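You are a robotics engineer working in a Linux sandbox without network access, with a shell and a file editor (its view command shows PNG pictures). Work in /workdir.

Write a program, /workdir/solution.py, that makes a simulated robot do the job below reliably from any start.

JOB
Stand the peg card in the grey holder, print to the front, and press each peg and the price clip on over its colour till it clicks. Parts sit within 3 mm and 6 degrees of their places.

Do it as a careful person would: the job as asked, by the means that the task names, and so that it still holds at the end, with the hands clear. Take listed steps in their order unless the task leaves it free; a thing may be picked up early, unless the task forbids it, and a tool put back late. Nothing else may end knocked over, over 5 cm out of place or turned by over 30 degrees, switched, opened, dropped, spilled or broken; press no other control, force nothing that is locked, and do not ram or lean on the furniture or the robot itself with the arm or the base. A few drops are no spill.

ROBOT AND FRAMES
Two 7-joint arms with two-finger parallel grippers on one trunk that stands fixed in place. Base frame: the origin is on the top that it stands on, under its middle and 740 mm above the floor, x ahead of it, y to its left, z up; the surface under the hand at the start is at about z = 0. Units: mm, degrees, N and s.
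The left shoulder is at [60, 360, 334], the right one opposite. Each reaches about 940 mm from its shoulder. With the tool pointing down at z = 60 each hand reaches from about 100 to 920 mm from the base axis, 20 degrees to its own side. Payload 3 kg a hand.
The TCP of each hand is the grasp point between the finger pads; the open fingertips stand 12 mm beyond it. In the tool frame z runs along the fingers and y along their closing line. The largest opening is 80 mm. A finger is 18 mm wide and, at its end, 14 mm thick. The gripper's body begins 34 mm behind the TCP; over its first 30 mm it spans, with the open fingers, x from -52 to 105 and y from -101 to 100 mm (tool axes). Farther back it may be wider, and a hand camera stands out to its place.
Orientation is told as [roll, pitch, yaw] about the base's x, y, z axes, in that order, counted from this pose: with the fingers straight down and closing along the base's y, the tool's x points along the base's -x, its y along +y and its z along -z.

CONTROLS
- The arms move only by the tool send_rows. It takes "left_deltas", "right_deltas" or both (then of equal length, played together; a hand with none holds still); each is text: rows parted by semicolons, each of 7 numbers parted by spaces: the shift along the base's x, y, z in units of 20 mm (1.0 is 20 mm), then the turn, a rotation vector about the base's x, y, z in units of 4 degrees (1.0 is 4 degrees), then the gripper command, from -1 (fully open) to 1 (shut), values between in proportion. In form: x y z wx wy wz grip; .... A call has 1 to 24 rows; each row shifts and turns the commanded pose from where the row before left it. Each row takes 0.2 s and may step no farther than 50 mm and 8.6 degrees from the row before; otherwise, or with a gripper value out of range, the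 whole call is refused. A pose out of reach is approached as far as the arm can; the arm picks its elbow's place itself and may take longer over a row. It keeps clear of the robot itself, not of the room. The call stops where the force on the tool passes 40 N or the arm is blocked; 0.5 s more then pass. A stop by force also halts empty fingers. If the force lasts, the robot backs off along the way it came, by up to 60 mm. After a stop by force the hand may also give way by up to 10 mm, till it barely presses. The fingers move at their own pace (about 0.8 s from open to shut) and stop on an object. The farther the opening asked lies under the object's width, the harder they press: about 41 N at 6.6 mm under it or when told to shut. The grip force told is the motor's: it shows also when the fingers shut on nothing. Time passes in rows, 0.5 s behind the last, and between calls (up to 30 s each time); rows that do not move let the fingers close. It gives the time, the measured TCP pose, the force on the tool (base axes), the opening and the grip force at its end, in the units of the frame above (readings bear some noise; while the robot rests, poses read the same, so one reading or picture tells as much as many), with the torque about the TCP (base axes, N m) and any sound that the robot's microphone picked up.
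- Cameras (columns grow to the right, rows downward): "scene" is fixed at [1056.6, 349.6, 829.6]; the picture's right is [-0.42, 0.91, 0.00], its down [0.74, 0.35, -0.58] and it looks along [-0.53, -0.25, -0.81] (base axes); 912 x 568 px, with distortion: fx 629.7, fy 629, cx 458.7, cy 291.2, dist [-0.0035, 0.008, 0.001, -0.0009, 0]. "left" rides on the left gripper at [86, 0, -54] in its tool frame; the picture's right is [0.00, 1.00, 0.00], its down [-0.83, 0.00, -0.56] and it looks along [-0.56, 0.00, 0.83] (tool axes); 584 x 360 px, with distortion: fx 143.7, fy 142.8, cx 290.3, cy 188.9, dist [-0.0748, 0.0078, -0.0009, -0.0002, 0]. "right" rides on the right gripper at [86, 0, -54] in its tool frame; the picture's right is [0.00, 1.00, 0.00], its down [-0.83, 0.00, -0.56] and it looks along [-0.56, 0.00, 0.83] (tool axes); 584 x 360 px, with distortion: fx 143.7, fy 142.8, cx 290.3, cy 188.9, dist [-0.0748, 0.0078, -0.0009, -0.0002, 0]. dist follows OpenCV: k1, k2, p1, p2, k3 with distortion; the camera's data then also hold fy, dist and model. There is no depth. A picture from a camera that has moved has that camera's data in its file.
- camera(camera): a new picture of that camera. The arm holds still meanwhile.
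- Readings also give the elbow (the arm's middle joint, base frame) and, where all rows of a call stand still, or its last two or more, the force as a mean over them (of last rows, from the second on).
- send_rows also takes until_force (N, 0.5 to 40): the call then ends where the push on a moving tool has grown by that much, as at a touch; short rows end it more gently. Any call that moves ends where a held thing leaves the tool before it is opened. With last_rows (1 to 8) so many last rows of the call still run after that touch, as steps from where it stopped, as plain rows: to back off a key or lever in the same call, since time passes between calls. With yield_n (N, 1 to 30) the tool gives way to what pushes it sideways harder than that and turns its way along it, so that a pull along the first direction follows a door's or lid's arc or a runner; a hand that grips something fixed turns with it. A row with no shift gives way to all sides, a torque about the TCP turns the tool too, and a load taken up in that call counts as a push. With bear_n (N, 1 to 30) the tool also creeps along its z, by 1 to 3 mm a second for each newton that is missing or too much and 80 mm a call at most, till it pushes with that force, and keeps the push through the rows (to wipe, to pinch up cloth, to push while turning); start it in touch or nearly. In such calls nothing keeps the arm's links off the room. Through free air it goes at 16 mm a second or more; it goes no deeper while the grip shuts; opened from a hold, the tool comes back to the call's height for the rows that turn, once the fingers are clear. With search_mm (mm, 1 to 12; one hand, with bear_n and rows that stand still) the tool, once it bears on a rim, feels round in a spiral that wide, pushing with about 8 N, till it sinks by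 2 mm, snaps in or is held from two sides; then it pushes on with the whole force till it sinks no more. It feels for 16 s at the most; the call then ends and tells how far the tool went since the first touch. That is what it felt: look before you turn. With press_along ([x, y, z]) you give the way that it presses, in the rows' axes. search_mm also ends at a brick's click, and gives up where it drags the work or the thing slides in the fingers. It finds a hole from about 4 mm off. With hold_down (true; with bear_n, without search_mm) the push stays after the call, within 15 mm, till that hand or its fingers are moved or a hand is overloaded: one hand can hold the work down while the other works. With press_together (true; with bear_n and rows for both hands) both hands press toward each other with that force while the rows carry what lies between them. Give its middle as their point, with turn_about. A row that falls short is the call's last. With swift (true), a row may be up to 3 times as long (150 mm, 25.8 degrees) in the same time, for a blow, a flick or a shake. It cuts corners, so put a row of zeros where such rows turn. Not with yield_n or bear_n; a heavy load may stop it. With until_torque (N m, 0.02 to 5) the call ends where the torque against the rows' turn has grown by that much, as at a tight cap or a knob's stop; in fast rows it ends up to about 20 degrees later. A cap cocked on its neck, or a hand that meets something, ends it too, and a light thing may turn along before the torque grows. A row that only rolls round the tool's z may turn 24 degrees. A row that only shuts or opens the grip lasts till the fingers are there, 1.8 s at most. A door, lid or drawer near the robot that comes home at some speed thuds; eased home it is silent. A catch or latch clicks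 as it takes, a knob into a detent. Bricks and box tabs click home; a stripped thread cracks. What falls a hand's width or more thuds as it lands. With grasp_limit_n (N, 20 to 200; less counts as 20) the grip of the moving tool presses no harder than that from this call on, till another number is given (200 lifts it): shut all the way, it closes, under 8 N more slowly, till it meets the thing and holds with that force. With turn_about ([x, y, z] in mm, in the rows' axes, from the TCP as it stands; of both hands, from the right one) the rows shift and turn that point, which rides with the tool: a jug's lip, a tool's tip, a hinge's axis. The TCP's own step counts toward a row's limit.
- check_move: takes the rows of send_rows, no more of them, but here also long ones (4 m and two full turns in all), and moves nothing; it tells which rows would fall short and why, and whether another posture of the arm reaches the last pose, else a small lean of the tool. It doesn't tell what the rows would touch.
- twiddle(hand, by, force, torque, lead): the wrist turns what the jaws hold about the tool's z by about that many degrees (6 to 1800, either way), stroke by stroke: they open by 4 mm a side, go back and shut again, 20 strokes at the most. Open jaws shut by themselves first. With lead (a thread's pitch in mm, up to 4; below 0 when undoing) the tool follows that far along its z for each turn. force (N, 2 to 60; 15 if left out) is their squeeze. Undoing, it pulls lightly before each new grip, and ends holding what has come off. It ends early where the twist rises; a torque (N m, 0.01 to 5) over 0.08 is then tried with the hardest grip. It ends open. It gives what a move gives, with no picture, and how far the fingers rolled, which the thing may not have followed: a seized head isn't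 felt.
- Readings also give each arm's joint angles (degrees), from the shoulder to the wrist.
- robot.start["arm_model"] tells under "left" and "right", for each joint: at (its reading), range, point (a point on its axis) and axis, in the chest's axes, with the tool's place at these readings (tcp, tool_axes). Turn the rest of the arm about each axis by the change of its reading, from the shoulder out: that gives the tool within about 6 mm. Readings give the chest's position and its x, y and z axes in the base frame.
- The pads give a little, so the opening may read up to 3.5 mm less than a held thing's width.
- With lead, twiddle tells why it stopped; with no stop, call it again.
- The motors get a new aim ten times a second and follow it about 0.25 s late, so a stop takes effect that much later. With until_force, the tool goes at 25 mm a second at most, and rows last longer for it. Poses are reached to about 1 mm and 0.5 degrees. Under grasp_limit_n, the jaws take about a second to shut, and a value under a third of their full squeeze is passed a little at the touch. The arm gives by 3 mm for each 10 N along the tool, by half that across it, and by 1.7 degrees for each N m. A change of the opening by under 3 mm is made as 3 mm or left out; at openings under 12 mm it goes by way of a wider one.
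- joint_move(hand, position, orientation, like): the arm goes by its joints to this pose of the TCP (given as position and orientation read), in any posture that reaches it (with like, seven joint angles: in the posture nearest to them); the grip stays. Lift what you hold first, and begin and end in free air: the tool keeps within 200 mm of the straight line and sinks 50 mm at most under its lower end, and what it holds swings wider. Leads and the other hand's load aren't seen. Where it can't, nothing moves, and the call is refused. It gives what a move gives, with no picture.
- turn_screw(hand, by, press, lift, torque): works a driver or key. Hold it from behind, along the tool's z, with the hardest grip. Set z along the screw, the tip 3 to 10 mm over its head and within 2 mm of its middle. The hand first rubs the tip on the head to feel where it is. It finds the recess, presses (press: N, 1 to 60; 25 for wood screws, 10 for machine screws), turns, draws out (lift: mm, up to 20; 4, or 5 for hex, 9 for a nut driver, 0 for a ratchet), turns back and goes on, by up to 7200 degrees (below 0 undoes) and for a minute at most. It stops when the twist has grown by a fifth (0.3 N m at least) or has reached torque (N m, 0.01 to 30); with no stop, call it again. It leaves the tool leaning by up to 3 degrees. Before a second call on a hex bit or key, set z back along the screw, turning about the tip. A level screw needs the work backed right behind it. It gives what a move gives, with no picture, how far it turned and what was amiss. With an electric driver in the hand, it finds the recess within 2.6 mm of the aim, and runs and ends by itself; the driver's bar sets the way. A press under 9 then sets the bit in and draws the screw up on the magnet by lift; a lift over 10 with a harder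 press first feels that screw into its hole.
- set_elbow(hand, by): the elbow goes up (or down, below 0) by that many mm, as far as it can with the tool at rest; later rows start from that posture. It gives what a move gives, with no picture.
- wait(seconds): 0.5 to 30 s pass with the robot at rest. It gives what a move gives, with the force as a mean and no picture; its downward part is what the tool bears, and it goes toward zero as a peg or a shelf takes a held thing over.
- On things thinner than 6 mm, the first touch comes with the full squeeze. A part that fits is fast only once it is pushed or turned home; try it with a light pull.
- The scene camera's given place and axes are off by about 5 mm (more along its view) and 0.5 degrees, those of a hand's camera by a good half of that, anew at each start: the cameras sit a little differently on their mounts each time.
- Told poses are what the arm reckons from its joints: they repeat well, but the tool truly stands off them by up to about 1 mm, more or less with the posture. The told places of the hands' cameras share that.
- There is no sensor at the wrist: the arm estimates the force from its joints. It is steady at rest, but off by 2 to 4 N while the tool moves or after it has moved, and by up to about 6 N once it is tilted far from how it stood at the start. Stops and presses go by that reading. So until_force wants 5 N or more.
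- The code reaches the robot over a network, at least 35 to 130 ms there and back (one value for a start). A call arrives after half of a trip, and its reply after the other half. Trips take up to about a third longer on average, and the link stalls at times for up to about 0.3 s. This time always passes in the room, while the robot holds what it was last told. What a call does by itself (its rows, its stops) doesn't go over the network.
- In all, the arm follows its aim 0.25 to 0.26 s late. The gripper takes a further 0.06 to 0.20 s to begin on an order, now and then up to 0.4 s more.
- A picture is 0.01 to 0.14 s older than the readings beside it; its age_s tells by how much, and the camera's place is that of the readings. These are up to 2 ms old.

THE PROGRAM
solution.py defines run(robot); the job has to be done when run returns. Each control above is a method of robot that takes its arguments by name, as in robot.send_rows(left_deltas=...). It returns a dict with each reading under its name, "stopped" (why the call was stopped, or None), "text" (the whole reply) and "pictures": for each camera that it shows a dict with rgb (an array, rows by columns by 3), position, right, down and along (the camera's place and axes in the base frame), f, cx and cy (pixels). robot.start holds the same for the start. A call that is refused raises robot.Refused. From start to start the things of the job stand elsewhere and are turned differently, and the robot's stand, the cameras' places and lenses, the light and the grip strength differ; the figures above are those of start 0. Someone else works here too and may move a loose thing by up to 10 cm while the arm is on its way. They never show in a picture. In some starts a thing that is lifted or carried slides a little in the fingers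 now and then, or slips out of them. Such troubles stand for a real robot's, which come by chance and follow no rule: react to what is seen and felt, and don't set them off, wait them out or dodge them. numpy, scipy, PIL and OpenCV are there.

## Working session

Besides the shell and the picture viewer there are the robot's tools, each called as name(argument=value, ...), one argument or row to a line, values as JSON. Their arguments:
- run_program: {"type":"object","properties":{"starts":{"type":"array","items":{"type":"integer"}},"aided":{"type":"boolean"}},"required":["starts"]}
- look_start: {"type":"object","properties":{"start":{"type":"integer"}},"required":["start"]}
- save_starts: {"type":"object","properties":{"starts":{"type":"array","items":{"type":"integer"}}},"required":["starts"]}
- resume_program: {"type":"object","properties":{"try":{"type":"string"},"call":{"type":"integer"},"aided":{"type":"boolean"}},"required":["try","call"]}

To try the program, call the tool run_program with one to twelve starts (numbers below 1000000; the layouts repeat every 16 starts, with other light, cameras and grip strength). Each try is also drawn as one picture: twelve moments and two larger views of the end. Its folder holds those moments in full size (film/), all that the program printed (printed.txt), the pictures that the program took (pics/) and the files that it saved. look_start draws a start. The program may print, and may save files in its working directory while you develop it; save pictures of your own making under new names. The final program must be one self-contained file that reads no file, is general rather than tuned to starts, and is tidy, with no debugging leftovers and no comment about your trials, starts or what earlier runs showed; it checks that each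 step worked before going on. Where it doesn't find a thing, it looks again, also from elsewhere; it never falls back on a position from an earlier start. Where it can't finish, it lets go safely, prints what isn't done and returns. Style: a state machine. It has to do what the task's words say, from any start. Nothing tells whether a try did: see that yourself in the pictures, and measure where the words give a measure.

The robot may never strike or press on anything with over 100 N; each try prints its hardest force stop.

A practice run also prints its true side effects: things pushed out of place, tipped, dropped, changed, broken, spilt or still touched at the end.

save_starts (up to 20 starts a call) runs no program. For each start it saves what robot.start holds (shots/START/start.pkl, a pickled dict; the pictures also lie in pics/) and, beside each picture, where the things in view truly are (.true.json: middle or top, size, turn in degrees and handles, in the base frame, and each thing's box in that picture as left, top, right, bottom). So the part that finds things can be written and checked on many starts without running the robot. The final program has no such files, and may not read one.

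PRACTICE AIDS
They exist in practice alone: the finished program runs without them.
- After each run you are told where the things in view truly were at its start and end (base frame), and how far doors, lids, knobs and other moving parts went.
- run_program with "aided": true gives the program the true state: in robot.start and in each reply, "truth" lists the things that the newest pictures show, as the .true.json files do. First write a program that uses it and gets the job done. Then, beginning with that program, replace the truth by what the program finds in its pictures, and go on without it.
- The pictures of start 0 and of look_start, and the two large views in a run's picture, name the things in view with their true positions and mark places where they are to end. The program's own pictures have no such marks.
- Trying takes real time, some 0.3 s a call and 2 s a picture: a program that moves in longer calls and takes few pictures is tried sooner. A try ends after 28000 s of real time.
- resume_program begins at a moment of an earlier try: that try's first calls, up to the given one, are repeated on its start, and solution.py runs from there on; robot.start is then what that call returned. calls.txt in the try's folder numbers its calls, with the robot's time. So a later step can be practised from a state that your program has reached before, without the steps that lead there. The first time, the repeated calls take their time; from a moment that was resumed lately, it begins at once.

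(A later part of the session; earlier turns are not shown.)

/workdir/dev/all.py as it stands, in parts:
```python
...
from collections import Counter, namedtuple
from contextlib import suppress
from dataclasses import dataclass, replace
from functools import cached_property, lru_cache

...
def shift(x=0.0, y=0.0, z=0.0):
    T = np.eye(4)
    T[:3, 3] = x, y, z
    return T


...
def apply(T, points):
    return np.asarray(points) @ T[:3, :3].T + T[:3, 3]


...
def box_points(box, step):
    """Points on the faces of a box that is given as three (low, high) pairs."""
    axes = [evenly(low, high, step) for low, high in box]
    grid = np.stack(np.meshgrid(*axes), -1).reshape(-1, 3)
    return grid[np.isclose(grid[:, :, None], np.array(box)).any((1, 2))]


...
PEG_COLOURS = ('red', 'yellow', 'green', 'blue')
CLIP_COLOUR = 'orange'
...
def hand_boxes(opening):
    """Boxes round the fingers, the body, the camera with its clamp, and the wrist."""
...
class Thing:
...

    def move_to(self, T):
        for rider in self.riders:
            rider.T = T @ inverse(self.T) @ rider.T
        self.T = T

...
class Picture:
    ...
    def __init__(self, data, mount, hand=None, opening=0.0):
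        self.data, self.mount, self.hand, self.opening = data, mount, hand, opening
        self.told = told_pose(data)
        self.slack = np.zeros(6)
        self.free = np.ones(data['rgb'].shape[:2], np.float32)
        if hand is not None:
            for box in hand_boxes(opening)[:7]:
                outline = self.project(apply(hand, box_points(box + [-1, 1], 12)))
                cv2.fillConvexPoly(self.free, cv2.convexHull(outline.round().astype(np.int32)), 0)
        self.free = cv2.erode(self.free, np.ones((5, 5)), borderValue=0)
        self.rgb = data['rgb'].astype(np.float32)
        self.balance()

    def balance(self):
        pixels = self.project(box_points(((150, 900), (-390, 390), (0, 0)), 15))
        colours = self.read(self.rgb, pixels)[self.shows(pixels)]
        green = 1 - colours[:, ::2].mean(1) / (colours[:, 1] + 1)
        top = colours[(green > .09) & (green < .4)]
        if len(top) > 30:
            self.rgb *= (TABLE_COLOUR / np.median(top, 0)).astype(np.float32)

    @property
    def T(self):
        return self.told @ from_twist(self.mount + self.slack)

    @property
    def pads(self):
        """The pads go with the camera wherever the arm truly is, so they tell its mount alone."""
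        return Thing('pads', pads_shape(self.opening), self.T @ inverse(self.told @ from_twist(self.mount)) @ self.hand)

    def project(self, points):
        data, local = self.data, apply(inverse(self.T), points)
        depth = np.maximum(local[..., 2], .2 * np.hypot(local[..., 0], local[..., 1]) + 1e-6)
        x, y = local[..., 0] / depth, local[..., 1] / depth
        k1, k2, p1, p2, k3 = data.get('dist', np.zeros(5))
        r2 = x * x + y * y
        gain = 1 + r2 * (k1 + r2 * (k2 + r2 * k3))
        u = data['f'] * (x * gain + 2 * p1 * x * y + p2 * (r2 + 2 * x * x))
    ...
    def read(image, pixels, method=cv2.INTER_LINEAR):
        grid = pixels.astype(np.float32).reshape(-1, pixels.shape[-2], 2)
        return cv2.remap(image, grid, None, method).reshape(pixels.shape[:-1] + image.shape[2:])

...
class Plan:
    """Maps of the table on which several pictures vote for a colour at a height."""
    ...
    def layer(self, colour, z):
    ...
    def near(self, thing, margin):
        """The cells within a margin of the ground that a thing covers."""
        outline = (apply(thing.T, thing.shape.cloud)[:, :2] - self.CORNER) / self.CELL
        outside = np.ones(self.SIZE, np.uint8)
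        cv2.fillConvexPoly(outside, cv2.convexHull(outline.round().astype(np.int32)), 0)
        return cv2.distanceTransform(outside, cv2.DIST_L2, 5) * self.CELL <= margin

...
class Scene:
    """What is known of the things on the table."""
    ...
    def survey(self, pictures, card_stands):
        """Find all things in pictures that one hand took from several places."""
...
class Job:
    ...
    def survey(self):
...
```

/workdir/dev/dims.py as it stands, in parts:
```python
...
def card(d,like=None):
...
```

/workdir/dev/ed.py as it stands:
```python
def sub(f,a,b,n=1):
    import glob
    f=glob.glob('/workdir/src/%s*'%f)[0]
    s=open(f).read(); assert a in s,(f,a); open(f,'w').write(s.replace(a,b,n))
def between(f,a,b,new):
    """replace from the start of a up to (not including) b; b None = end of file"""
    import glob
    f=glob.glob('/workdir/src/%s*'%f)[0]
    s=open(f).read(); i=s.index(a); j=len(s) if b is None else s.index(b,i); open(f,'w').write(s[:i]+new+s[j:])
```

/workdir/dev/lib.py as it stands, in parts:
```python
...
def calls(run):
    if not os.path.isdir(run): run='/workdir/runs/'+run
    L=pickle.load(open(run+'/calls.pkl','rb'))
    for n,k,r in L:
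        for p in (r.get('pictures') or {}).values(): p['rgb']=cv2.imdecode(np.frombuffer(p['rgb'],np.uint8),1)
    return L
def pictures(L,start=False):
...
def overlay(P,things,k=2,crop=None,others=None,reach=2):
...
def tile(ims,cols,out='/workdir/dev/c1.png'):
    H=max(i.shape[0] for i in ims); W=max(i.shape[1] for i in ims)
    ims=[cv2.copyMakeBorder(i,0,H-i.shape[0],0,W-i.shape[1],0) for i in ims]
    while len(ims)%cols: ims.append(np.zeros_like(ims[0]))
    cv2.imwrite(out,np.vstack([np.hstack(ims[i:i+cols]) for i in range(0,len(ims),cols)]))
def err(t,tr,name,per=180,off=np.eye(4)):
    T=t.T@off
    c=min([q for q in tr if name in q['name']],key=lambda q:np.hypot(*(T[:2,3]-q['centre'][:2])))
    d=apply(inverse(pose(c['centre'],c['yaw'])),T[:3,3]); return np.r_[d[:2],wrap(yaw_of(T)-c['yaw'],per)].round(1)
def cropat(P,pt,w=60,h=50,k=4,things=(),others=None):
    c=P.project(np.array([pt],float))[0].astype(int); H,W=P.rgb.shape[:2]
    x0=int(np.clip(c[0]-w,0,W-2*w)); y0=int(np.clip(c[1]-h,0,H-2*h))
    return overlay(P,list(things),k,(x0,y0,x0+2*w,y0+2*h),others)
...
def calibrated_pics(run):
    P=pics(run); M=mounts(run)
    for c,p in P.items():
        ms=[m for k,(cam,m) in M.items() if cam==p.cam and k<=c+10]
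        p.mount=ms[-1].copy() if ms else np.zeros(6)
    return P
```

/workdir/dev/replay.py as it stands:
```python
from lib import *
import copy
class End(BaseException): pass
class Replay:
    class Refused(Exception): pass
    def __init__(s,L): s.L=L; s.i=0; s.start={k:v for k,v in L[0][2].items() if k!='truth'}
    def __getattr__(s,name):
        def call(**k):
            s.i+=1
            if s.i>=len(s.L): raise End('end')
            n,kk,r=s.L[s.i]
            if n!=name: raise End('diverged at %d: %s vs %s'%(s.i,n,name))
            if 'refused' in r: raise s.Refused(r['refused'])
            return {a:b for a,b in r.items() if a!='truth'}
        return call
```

```bash
cd /workdir/dev && cat > t.py <<'E'
from lib import *
ims=[]
for run in ('017_start32','017_start37','017_start43','017_start35'):
    L=calls(run); P=[p for p in pictures(L) if p.cam!='scene'][-6:]
    tr={ (t['name'],tuple(np.round(t['centre']))):t for p in P for t in p.truth}
    for t in tr.values():
        if ('peg' in t['name'] and 'card' not in t['name'] and abs(t['centre'][2]-46)>1) or 'clip' in t['name']: print(run[-2:],{k:v for k,v in t.items() if k not in('box',)})
    for p in (P[2],P[4]): ims.append(overlay(p,[],1))
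tile(ims,2)
E
python t.py | cut -c1-200
```

```text
32 {'name': 'red peg', 'centre': [671.0, 106.0, 6.0], 'size': [12.0, 17.0, 68.0], 'yaw': 160.0, 'tilt': 90, 'foot_top_z': [0.0, 12.0]}
32 {'name': 'yellow peg', 'centre': [627.0, 50.0, 112.0], 'size': [12.0, 17.0, 68.0], 'yaw': -180.0, 'tilt': 29, 'foot_top_z': [80.0, 145.0]}
32 {'name': 'red peg', 'centre': [566.0, 50.0, 112.0], 'size': [12.0, 17.0, 68.0], 'yaw': -179.0, 'tilt': 25, 'foot_top_z': [79.0, 145.0]}
32 {'name': 'yellow peg', 'centre': [609.0, 130.0, 9.0], 'size': [12.0, 17.0, 68.0], 'yaw': -157.0, 'tilt': 90, 'foot_top_z': [0.0, 17.0]}
32 {'name': 'price clip', 'centre': [354.0, 78.0, 12.0], 'size': [24.0, 11.0, 52.0], 'yaw': 180.0, 'tilt': 90, 'foot_top_z': [0.0, 24.0]}
32 {'name': 'clip rail', 'centre': [312.0, 115.0, 15.0], 'size': [60.0, 52.0, 30.0], 'yaw': -174.0, 'tilt': 0, 'foot_top_z': [0.0, 30.0]}
32 {'name': 'peg rail', 'centre': [221.0, 227.0, 15.0], 'size': [220.0, 52.0, 30.0], 'yaw': 172.0, 'tilt': 0, 'foot_top_z': [0.0, 30.0]}
32 {'name': 'peg rail', 'centre': [773.0, 197.0, 15.0], 'size': [220.0, 52.0, 30.0], 'yaw': -168.0, 'tilt': 0, 'foot_top_z': [0.0, 30.0]}
37 {'name': 'red peg', 'centre': [449.0, -50.0, 110.0], 'size': [12.0, 17.0, 68.0], 'yaw': 0.0, 'tilt': 3, 'foot_top_z': [75.0, 144.0]}
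37 {'name': 'green peg', 'centre': [439.0, -104.0, 9.0], 'size': [12.0, 17.0, 68.0], 'yaw': -86.0, 'tilt': 90, 'foot_top_z': [0.0, 17.0]}
37 {'name': 'yellow peg', 'centre': [360.0, -149.0, 34.0], 'size': [12.0, 17.0, 68.0], 'yaw': -6.0, 'tilt': 0, 'foot_top_z': [0.0, 68.0]}
37 {'name': 'blue peg', 'centre': [568.0, -205.0, 13.0], 'size': [12.0, 17.0, 68.0], 'yaw': 159.0, 'tilt': 101, 'foot_top_z': [0.0, 25.0]}
37 {'name': 'yellow peg', 'centre': [477.0, -50.0, 112.0], 'size': [12.0, 17.0, 68.0], 'yaw': 0.0, 'tilt': 26, 'foot_top_z': [79.0, 145.0]}
37 {'name': 'price clip', 'centre': [789.0, -158.0, 12.0], 'size': [24.0, 11.0, 52.0], 'yaw': 166.0, 'tilt': 90, 'foot_top_z': [0.0, 24.0]}
37 {'name': 'peg rail', 'centre': [293.0, -232.0, 15.0], 'size': [220.0, 52.0, 30.0], 'yaw': -13.0, 'tilt': 0, 'foot_top_z': [0.0, 30.0]}
37 {'name': 'clip rail', 'centre': [733.0, -129.0, 15.0], 'size': [60.0, 52.0, 30.0], 'yaw': -28.0, 'tilt': 0, 'foot_top_z': [0.0, 30.0]}
37 {'name': 'peg rail', 'centre': [696.0, -256.0, 15.0], 'size': [220.0, 52.0, 30.0], 'yaw': -21.0, 'tilt': 0, 'foot_top_z': [0.0, 30.0]}
43 {'name': 'red peg', 'centre': [285.0, -51.0, 8.0], 'size': [12.0, 17.0, 68.0], 'yaw': 180.0, 'tilt': 93, 'foot_top_z': [0.0, 16.0]}
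43 {'name': 'yellow peg', 'centre': [416.0, -107.0, 9.0], 'size': [12.0, 17.0, 68.0], 'yaw': -138.0, 'tilt': 90, 'foot_top_z': [0.0, 17.0]}
43 {'name': 'green peg', 'centre': [728.0, -119.0, 6.0], 'size': [12.0, 17.0, 68.0], 'yaw': -31.0, 'tilt': 90, 'foot_top_z': [0.0, 12.0]}
43 {'name': 'blue peg', 'centre': [458.0, -47.0, 116.0], 'size': [12.0, 17.0, 68.0], 'yaw': -4.0, 'tilt': 61, 'foot_top_z': [95.0, 138.0]}
43 {'name': 'red peg', 'centre': [629.0, -108.0, 6.0], 'size': [12.0, 17.0, 68.0], 'yaw': 164.0, 'tilt': 90, 'foot_top_z': [0.0, 12.0]}
43 {'name': 'yellow peg', 'centre': [382.0, -114.0, 6.0], 'size': [12.0, 17.0, 68.0], 'yaw': -34.0, 'tilt': 90, 'foot_top_z': [0.0, 12.0]}
43 {'name': 'price clip', 'centre': [628.0, -47.0, 118.0], 'size': [24.0, 11.0, 52.0], 'yaw': 0.0, 'tilt': 2, 'foot_top_z': [92.0, 145.0]}
43 {'name': 'peg rail', 'centre': [343.0, -140.0, 15.0], 'size': [220.0, 52.0, 30.0], 'yaw': -17.0, 'tilt': 0, 'foot_top_z': [0.0, 30.0]}
43 {'name': 'peg rail', 'centre': [691.0, -176.0, 15.0], 'size': [220.0, 52.0, 30.0], 'yaw': -9.0, 'tilt': 0, 'foot_top_z': [0.0, 30.0]}
43 {'name': 'clip rail', 'centre': [741.0, -49.0, 15.0], 'size': [60.0, 52.0, 30.0], 'yaw': 18.0, 'tilt': 0, 'foot_top_z': [0.0, 30.0]}
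35 {'name': 'red peg', 'centre': [539.0, -216.0, 6.0], 'size': [12.0, 17.0, 68.0], 'yaw': 135.0, 'tilt': 90, 'foot_top_z': [0.0, 12.0]}
35 {'name': 'yellow peg', 'centre': [404.0, -157.0, 13.0], 'size': [12.0, 17.0, 68.0], 'yaw': -99.0, 'tilt': 80, 'foot_top_z': [0.0, 26.0]}
35 {'name': 'green peg', 'centre': [487.0, -100.0, 116.0], 'size': [12.0, 17.0, 68.0], 'yaw': 0.0, 'tilt': 61, 'foot_top_z': [94.0, 138.0]}
35 {'name': 'red peg', 'centre': [827.0, -95.0, 6.0], 'size': [12.0, 17.0, 68.0], 'yaw': 92.0, 'tilt': 90, 'foot_top_z': [0.0, 12.0]}
35 {'name': 'yellow peg', 'centre': [444.0, -209.0, 33.0], 'size': [12.0, 17.0, 68.0], 'yaw': -9.0, 'tilt': 62, 'foot_top_z': [12.0, 55.0]}
35 {'name': 'blue peg', 'centre': [482.0, -215.0, 33.0], 'size': [12.0, 17.0, 68.0], 'yaw': -8.0, 'tilt': 62, 'foot_top_z': [12.0, 55.0]}
35 {'name': 'price clip', 'centre': [731.0, -63.0, 26.0], 'size': [24.0, 11.0, 52.0], 'yaw': 13.0, 'tilt': 0, 'foot_top_z': [0.0, 52.0]}
35 {'name': 'peg rail', 'centre': [392.0, -201.0, 15.0], 'size': [220.0, 52.0, 30.0], 'yaw': -9.0, 'tilt': 0, 'foot_top_z': [0.0, 30.0]}
35 {'name': 'peg rail', 'centre': [756.0, -195.0, 15.0], 'size': [220.0, 52.0, 30.0], 'yaw': 5.0, 'tilt': 0, 'foot_top_z': [0.0, 30.0]}
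35 {'name': 'clip rail', 'centre': [812.0, -3.0, 15.0], 'size': [60.0, 52.0, 30.0], 'yaw': 32.0, 'tilt': 0, 'foot_top_z': [0.0, 30.0]}
```

View /workdir/dev/c1.png

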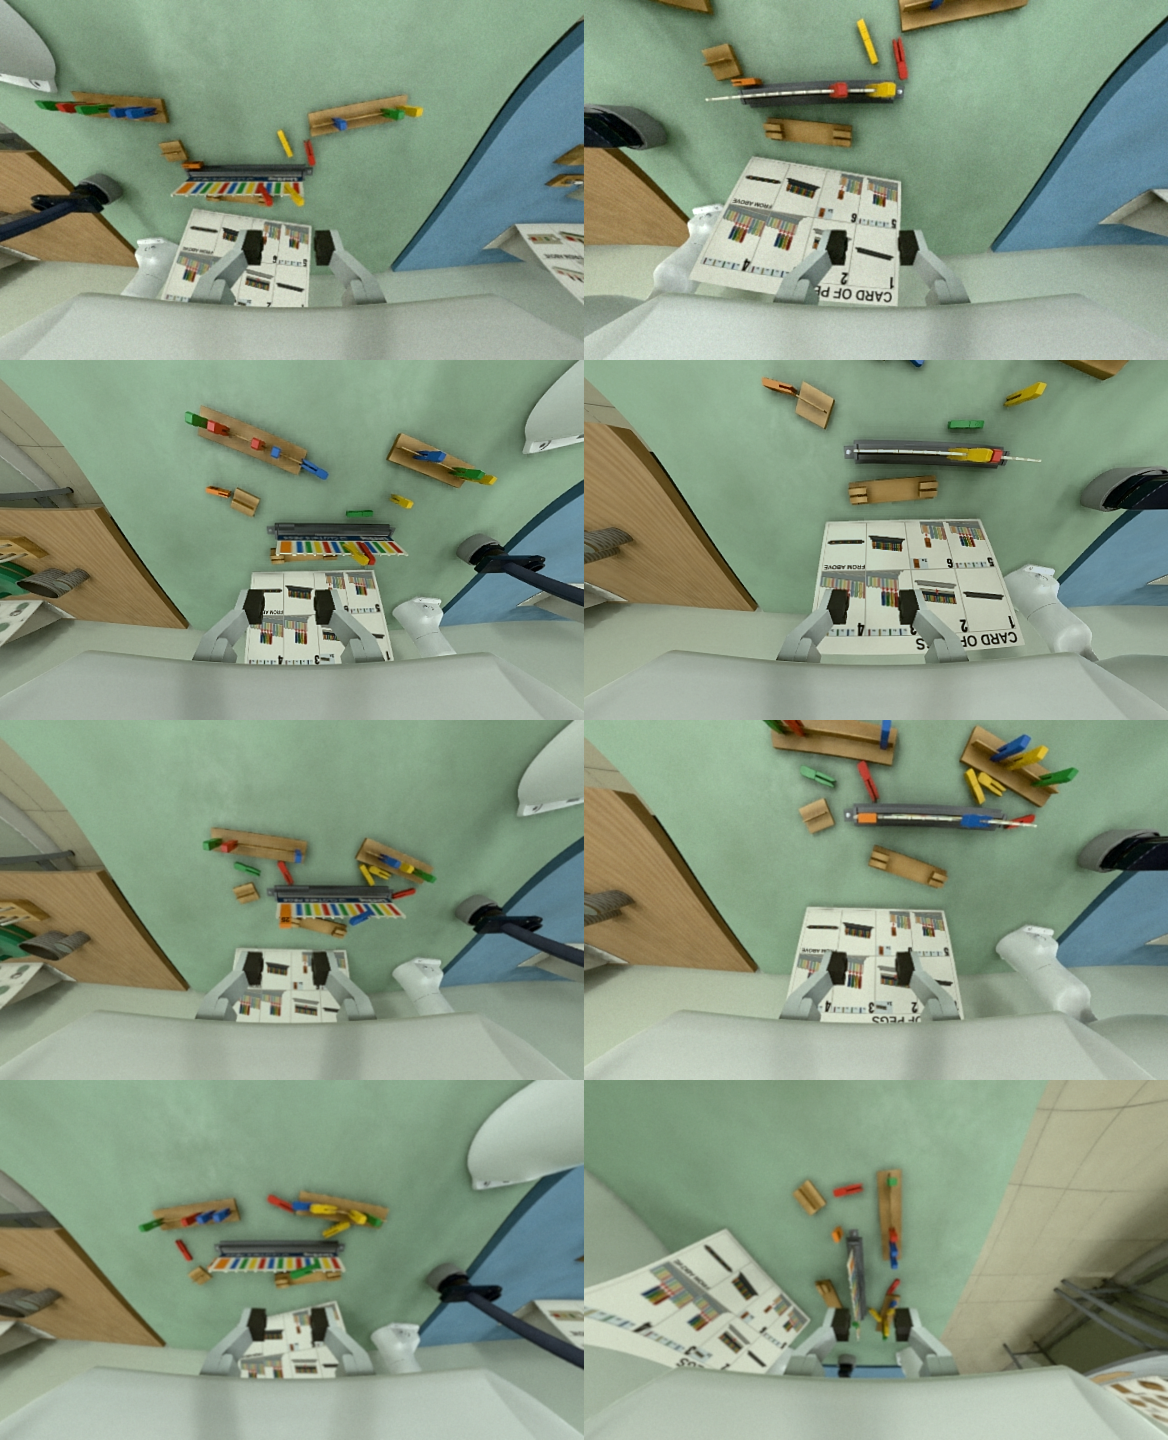

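```bash
cd /workdir/dev && cat > t.py <<'E'
from lib import *
ims=[]
for run in ('019_start1600','019_start1604','019_start1605','019_start1611','019_start1613','019_start1603'):
    P=calibrated_pics(run); N=open('../runs/%s/notes.txt'%run).read().split('\n')
    l=[x for x in N if x.startswith('survey')][0]; xy=eval(l.split("'price clip', ")[1].split(')')[0])
    i=[k for k,x in enumerate(N) if x.startswith('hover price')][0]; c=int(N[i-1].split()[0][1:])
    ps=[p for k,p in P.items() if p.cam!='scene']
    for p in ps[:4]+[P[c]]: ims.append(cropat(p,(*xy,45),28,28,4))
tile(ims,5)
E
python t.py
```

```text
(no output)
```

View /workdir/dev/c1.png

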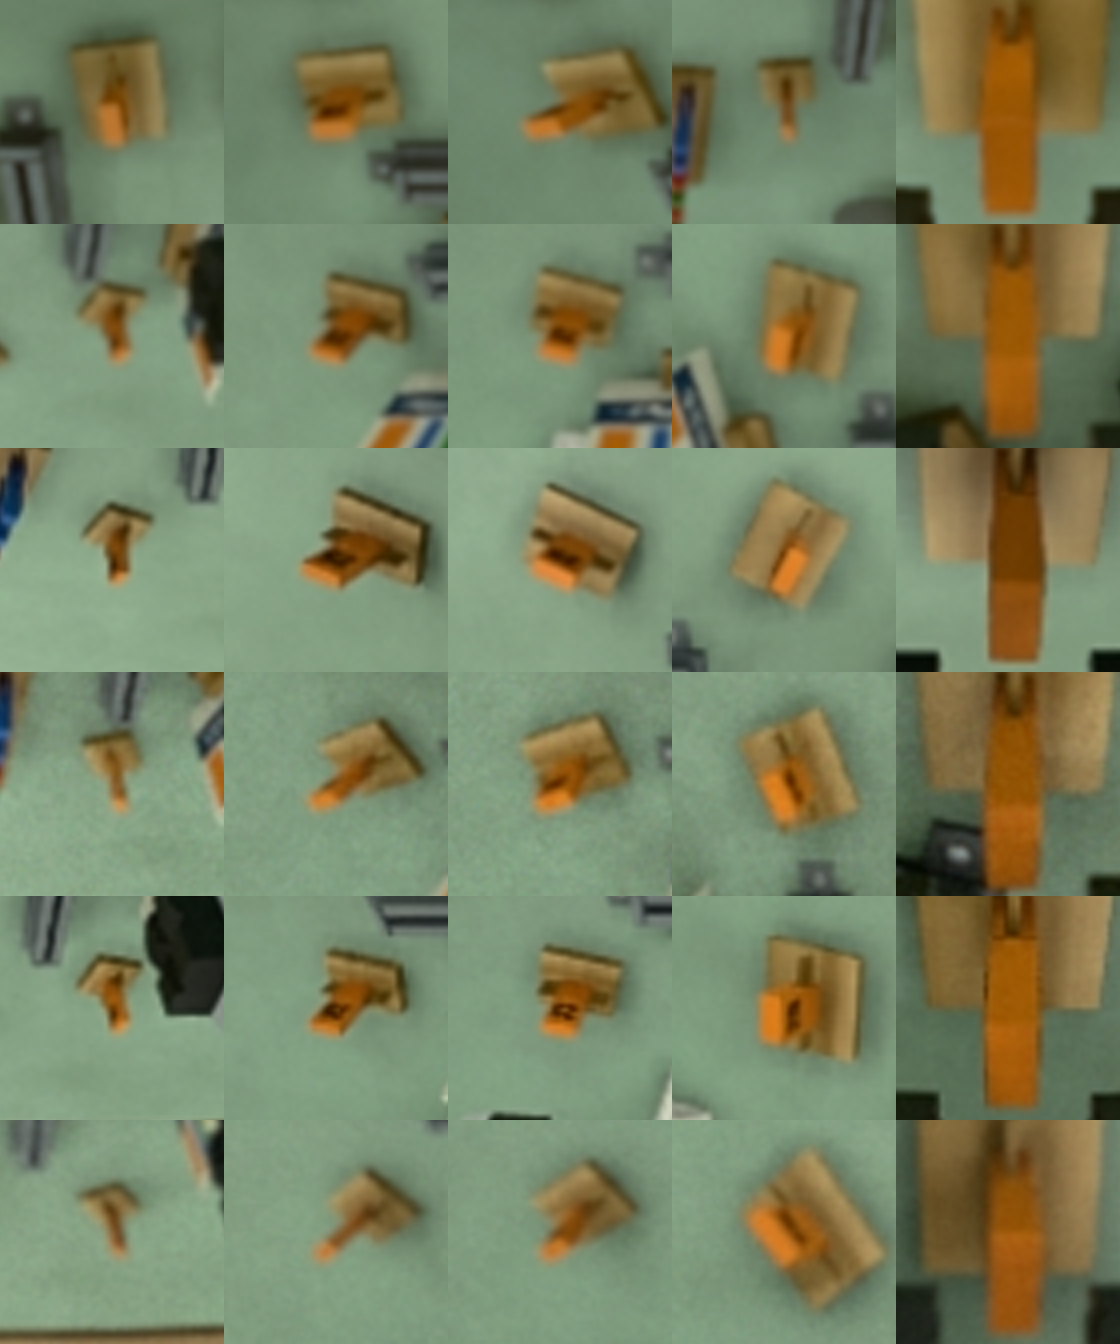

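```bash
cd /workdir/dev && cat > t.py <<'E'
from ed import *
sub('30','''        self.free = np.ones(data['rgb'].shape[:2], np.float32)
        if hand is not None:
            for box in hand_boxes(opening)[:7]:
                outline = self.project(apply(hand, box_points(box + [-1, 1], 12)))
                cv2.fillConvexPoly(self.free, cv2.convexHull(outline.round().astype(np.int32)), 0)
        self.free = cv2.erode(self.free, np.ones((5, 5)), borderValue=0)
        self.rgb = data['rgb'].astype(np.float32)
        self.balance()
''','''        self.free = np.ones(data['rgb'].shape[:2], np.float32)
        self.mask(apply(hand, box_points(box + [-1, 1], 12)) for box in hand_boxes(opening)[:7] if hand is not None)
        self.rgb = data['rgb'].astype(np.float32)
        self.balance()

    def mask(self, clouds):
        """Leave out the pixels that these convex clouds of points cover."""
        free = self.free.copy()
        for cloud in clouds:
            cv2.fillConvexPoly(free, cv2.convexHull(self.project(cloud).round().astype(np.int32)), 0)
        self.free = cv2.erode(free, np.ones((5, 5)), borderValue=0)
        return self

    def without(self, things):
        return copy(self).mask(thing.cloud for thing in things)
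''')
sub('10','from contextlib import suppress\n','from contextlib import suppress\nfrom copy import copy\n')
sub('20','''    def move_to(self, T):''','''    @property
    def cloud(self):
        return apply(self.T, self.shape.cloud)

    @property
    def middle(self):
        return self.T @ shift(*self.shape.bounds.mean(1))

    def move_to(self, T):''')
sub('40','apply(thing.T, thing.shape.cloud)','thing.cloud')
sub('60','apply(thing.T, thing.shape.cloud)','thing.cloud')
E
python t.py; sed -i 's/^import copy$//' replay.py
cat > sc17.py <<'E'
from lib import *
def scene17(run):
    L=calls(run); A=[p for p in pictures(L) if p.cam!='scene']; sc=Scene(); sc.survey(A[:4],False)
    sc.card.T=sc.card_seat; P=A[-6:]; sc.survey(P[:4],True)
    tr={ (t['name'],tuple(np.round(t['centre']))):t for p in P for t in p.truth}
    S=[t for t in tr.values() if ('peg' in t['name'] or 'clip' in t['name']) and 'card' not in t['name'] and 'rail' not in t['name'] and abs(t['centre'][2]-46)>1]
    return sc,P,S,list(tr.values())
E
cat > t.py <<'E'
from sc17 import *
for run in ('017_start32','017_start37','017_start43','017_start35'):
    sc,P,S,T=scene17(run)
    print(run,len(sc.rails),[(p.colour,np.abs(err(p,T,p.name)).max()) for p in sc.waiting])
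    plan=Plan([p.without([sc.card,sc.leaflet,*sc.waiting]) for p in P])
    for colour in PEG_COLOURS+(CLIP_COLOUR,):
        Z=range(8,150,14)
        V=np.array([cv2.blur(plan.layer(colour,z),(3,3)) for z in Z]); out=[]
        for _ in range(4):
            k,i,j=np.unravel_index(V.argmax(),V.shape); pt=np.r_[plan.cells[i,j],Z[k]]; v=V.max()
            d=min([np.linalg.norm(pt-t['centre']) for t in S if (colour if colour!='orange' else 'clip') in t['name']]+[999])
            out.append('%.2f %s'%(v,'OK%d'%d if d<40 else str(pt.astype(int))))
            V[:,np.linalg.norm(plan.cells-pt[:2],axis=2)<60]=0
        print('  ',colour,sum((colour if colour!='orange' else 'clip') in t['name'] for t in S),out)
E
time python t.py
```

```text
017_start32 2 [('blue', np.float64(0.4)), ('yellow', np.float64(0.6)), ('green', np.float64(0.9)), ('blue', np.float64(0.9)), ('blue', np.float64(0.6)), ('green', np.float64(0.9)), ('green', np.float64(0.8)), ('red', np.float64(0.3))]
   red 2 ['1.00 OK16', '1.00 OK24', '0.33 [564 177 148]', '0.33 [654 147 148]']
   yellow 2 ['1.00 OK23', '1.00 OK25', '0.88 [237 216  36]', '0.80 [546 -21   8]']
   green 0 ['0.67 [45 18 78]', '0.60 [402  12  22]', '0.50 [ 93  54 120]', '0.30 [ 39 -42   8]']
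   blue 0 ['0.98 [ 42  21 134]', '0.70 [1002 -225  120]', '0.66 [ 957 -165  148]', '0.64 [1071 -318   78]']
   orange 1 ['0.80 OK13', '0.42 [423  69 106]', '0.25 [369 153 148]', '0.15 [456 135 148]']
017_start37 2 [('blue', np.float64(1.2)), ('green', np.float64(0.4)), ('red', np.float64(0.5)), ('red', np.float64(0.7)), ('blue', np.float64(0.4)), ('green', np.float64(0.4)), ('yellow', np.float64(0.2))]
   red 1 ['0.66 OK24', '0.27 [387 -63  50]', '0.25 [360  48  22]', '0.23 [402  -3  78]']
   yellow 2 ['1.00 OK16', '0.95 [987 246 120]', '0.94 [1071  357   64]', '0.93 [945 192 148]']
   green 1 ['1.00 OK22', '0.71 [63  0 78]', '0.50 [519 -81 134]', '0.46 [ 81 -60  92]']
   blue 1 ['0.99 OK10', '0.90 [ 30 -30 120]', '0.65 [ 81 -63 148]', '0.45 [ 489 -228  148]']
   orange 1 ['0.56 OK10', '0.31 [ 636 -201  148]', '0.23 [ 696 -189  106]', '0.19 [456 -48 134]']
017_start43 2 [('blue', np.float64(0.7)), ('green', np.float64(0.5)), ('red', np.float64(0.8)), ('blue', np.float64(0.4)), ('green', np.float64(1.0)), ('yellow', np.float64(0.4))]
   red 2 ['1.00 OK16', '1.00 OK15', '0.50 [552 -75  92]', '0.50 [ 318 -144  148]']
   yellow 2 ['1.00 OK14', '0.99 OK22', '0.90 [972 213 134]', '0.89 [1032  297   92]']
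   green 1 ['0.92 OK15', '0.57 [30 27 50]', '0.46 [570 -84 148]', '0.46 [ 72 -21  92]']
   blue 1 ['0.98 [ 30 -36 120]', '0.95 OK28', '0.82 [ 84 -66 148]', '0.52 [ 87   9 134]']
   orange 1 ['0.89 OK16', '0.27 [528   3  22]', '0.25 [624  54  22]', '0.20 [759  90   8]']
017_start35 2 [('blue', np.float64(1.9)), ('blue', np.float64(0.8)), ('red', np.float64(0.3)), ('green', np.float64(0.9)), ('yellow', np.float64(2.1)), ('green', np.float64(0.4)), ('yellow', np.float64(9.0)), ('blue', np.float64(10.6))]
   red 2 ['1.00 OK11', '1.00 OK5', '0.50 [ 618 -228  134]', '0.50 [ 705 -117   92]']
   yellow 2 ['1.00 OK31', '1.00 OK18', '0.95 [ 645 -204   22]', '0.89 OK29']
   green 1 ['0.94 [42 15 64]', '0.91 [105 -27 106]', '0.81 OK29', '0.50 [402 -30  22]']
   blue 1 ['1.00 [ 36 -30 106]', '0.97 [ 99 -63 148]', '0.60 [168 -99 148]', '0.55 [ 30 168  92]']
   orange 1 ['0.98 OK10', '0.40 [ 735 -120  148]', '0.00 [ 519 -207   22]', '0.00 [  30 -510    8]']
real	0m50.308s
user	0m51.768s
sys	0m2.327s
```

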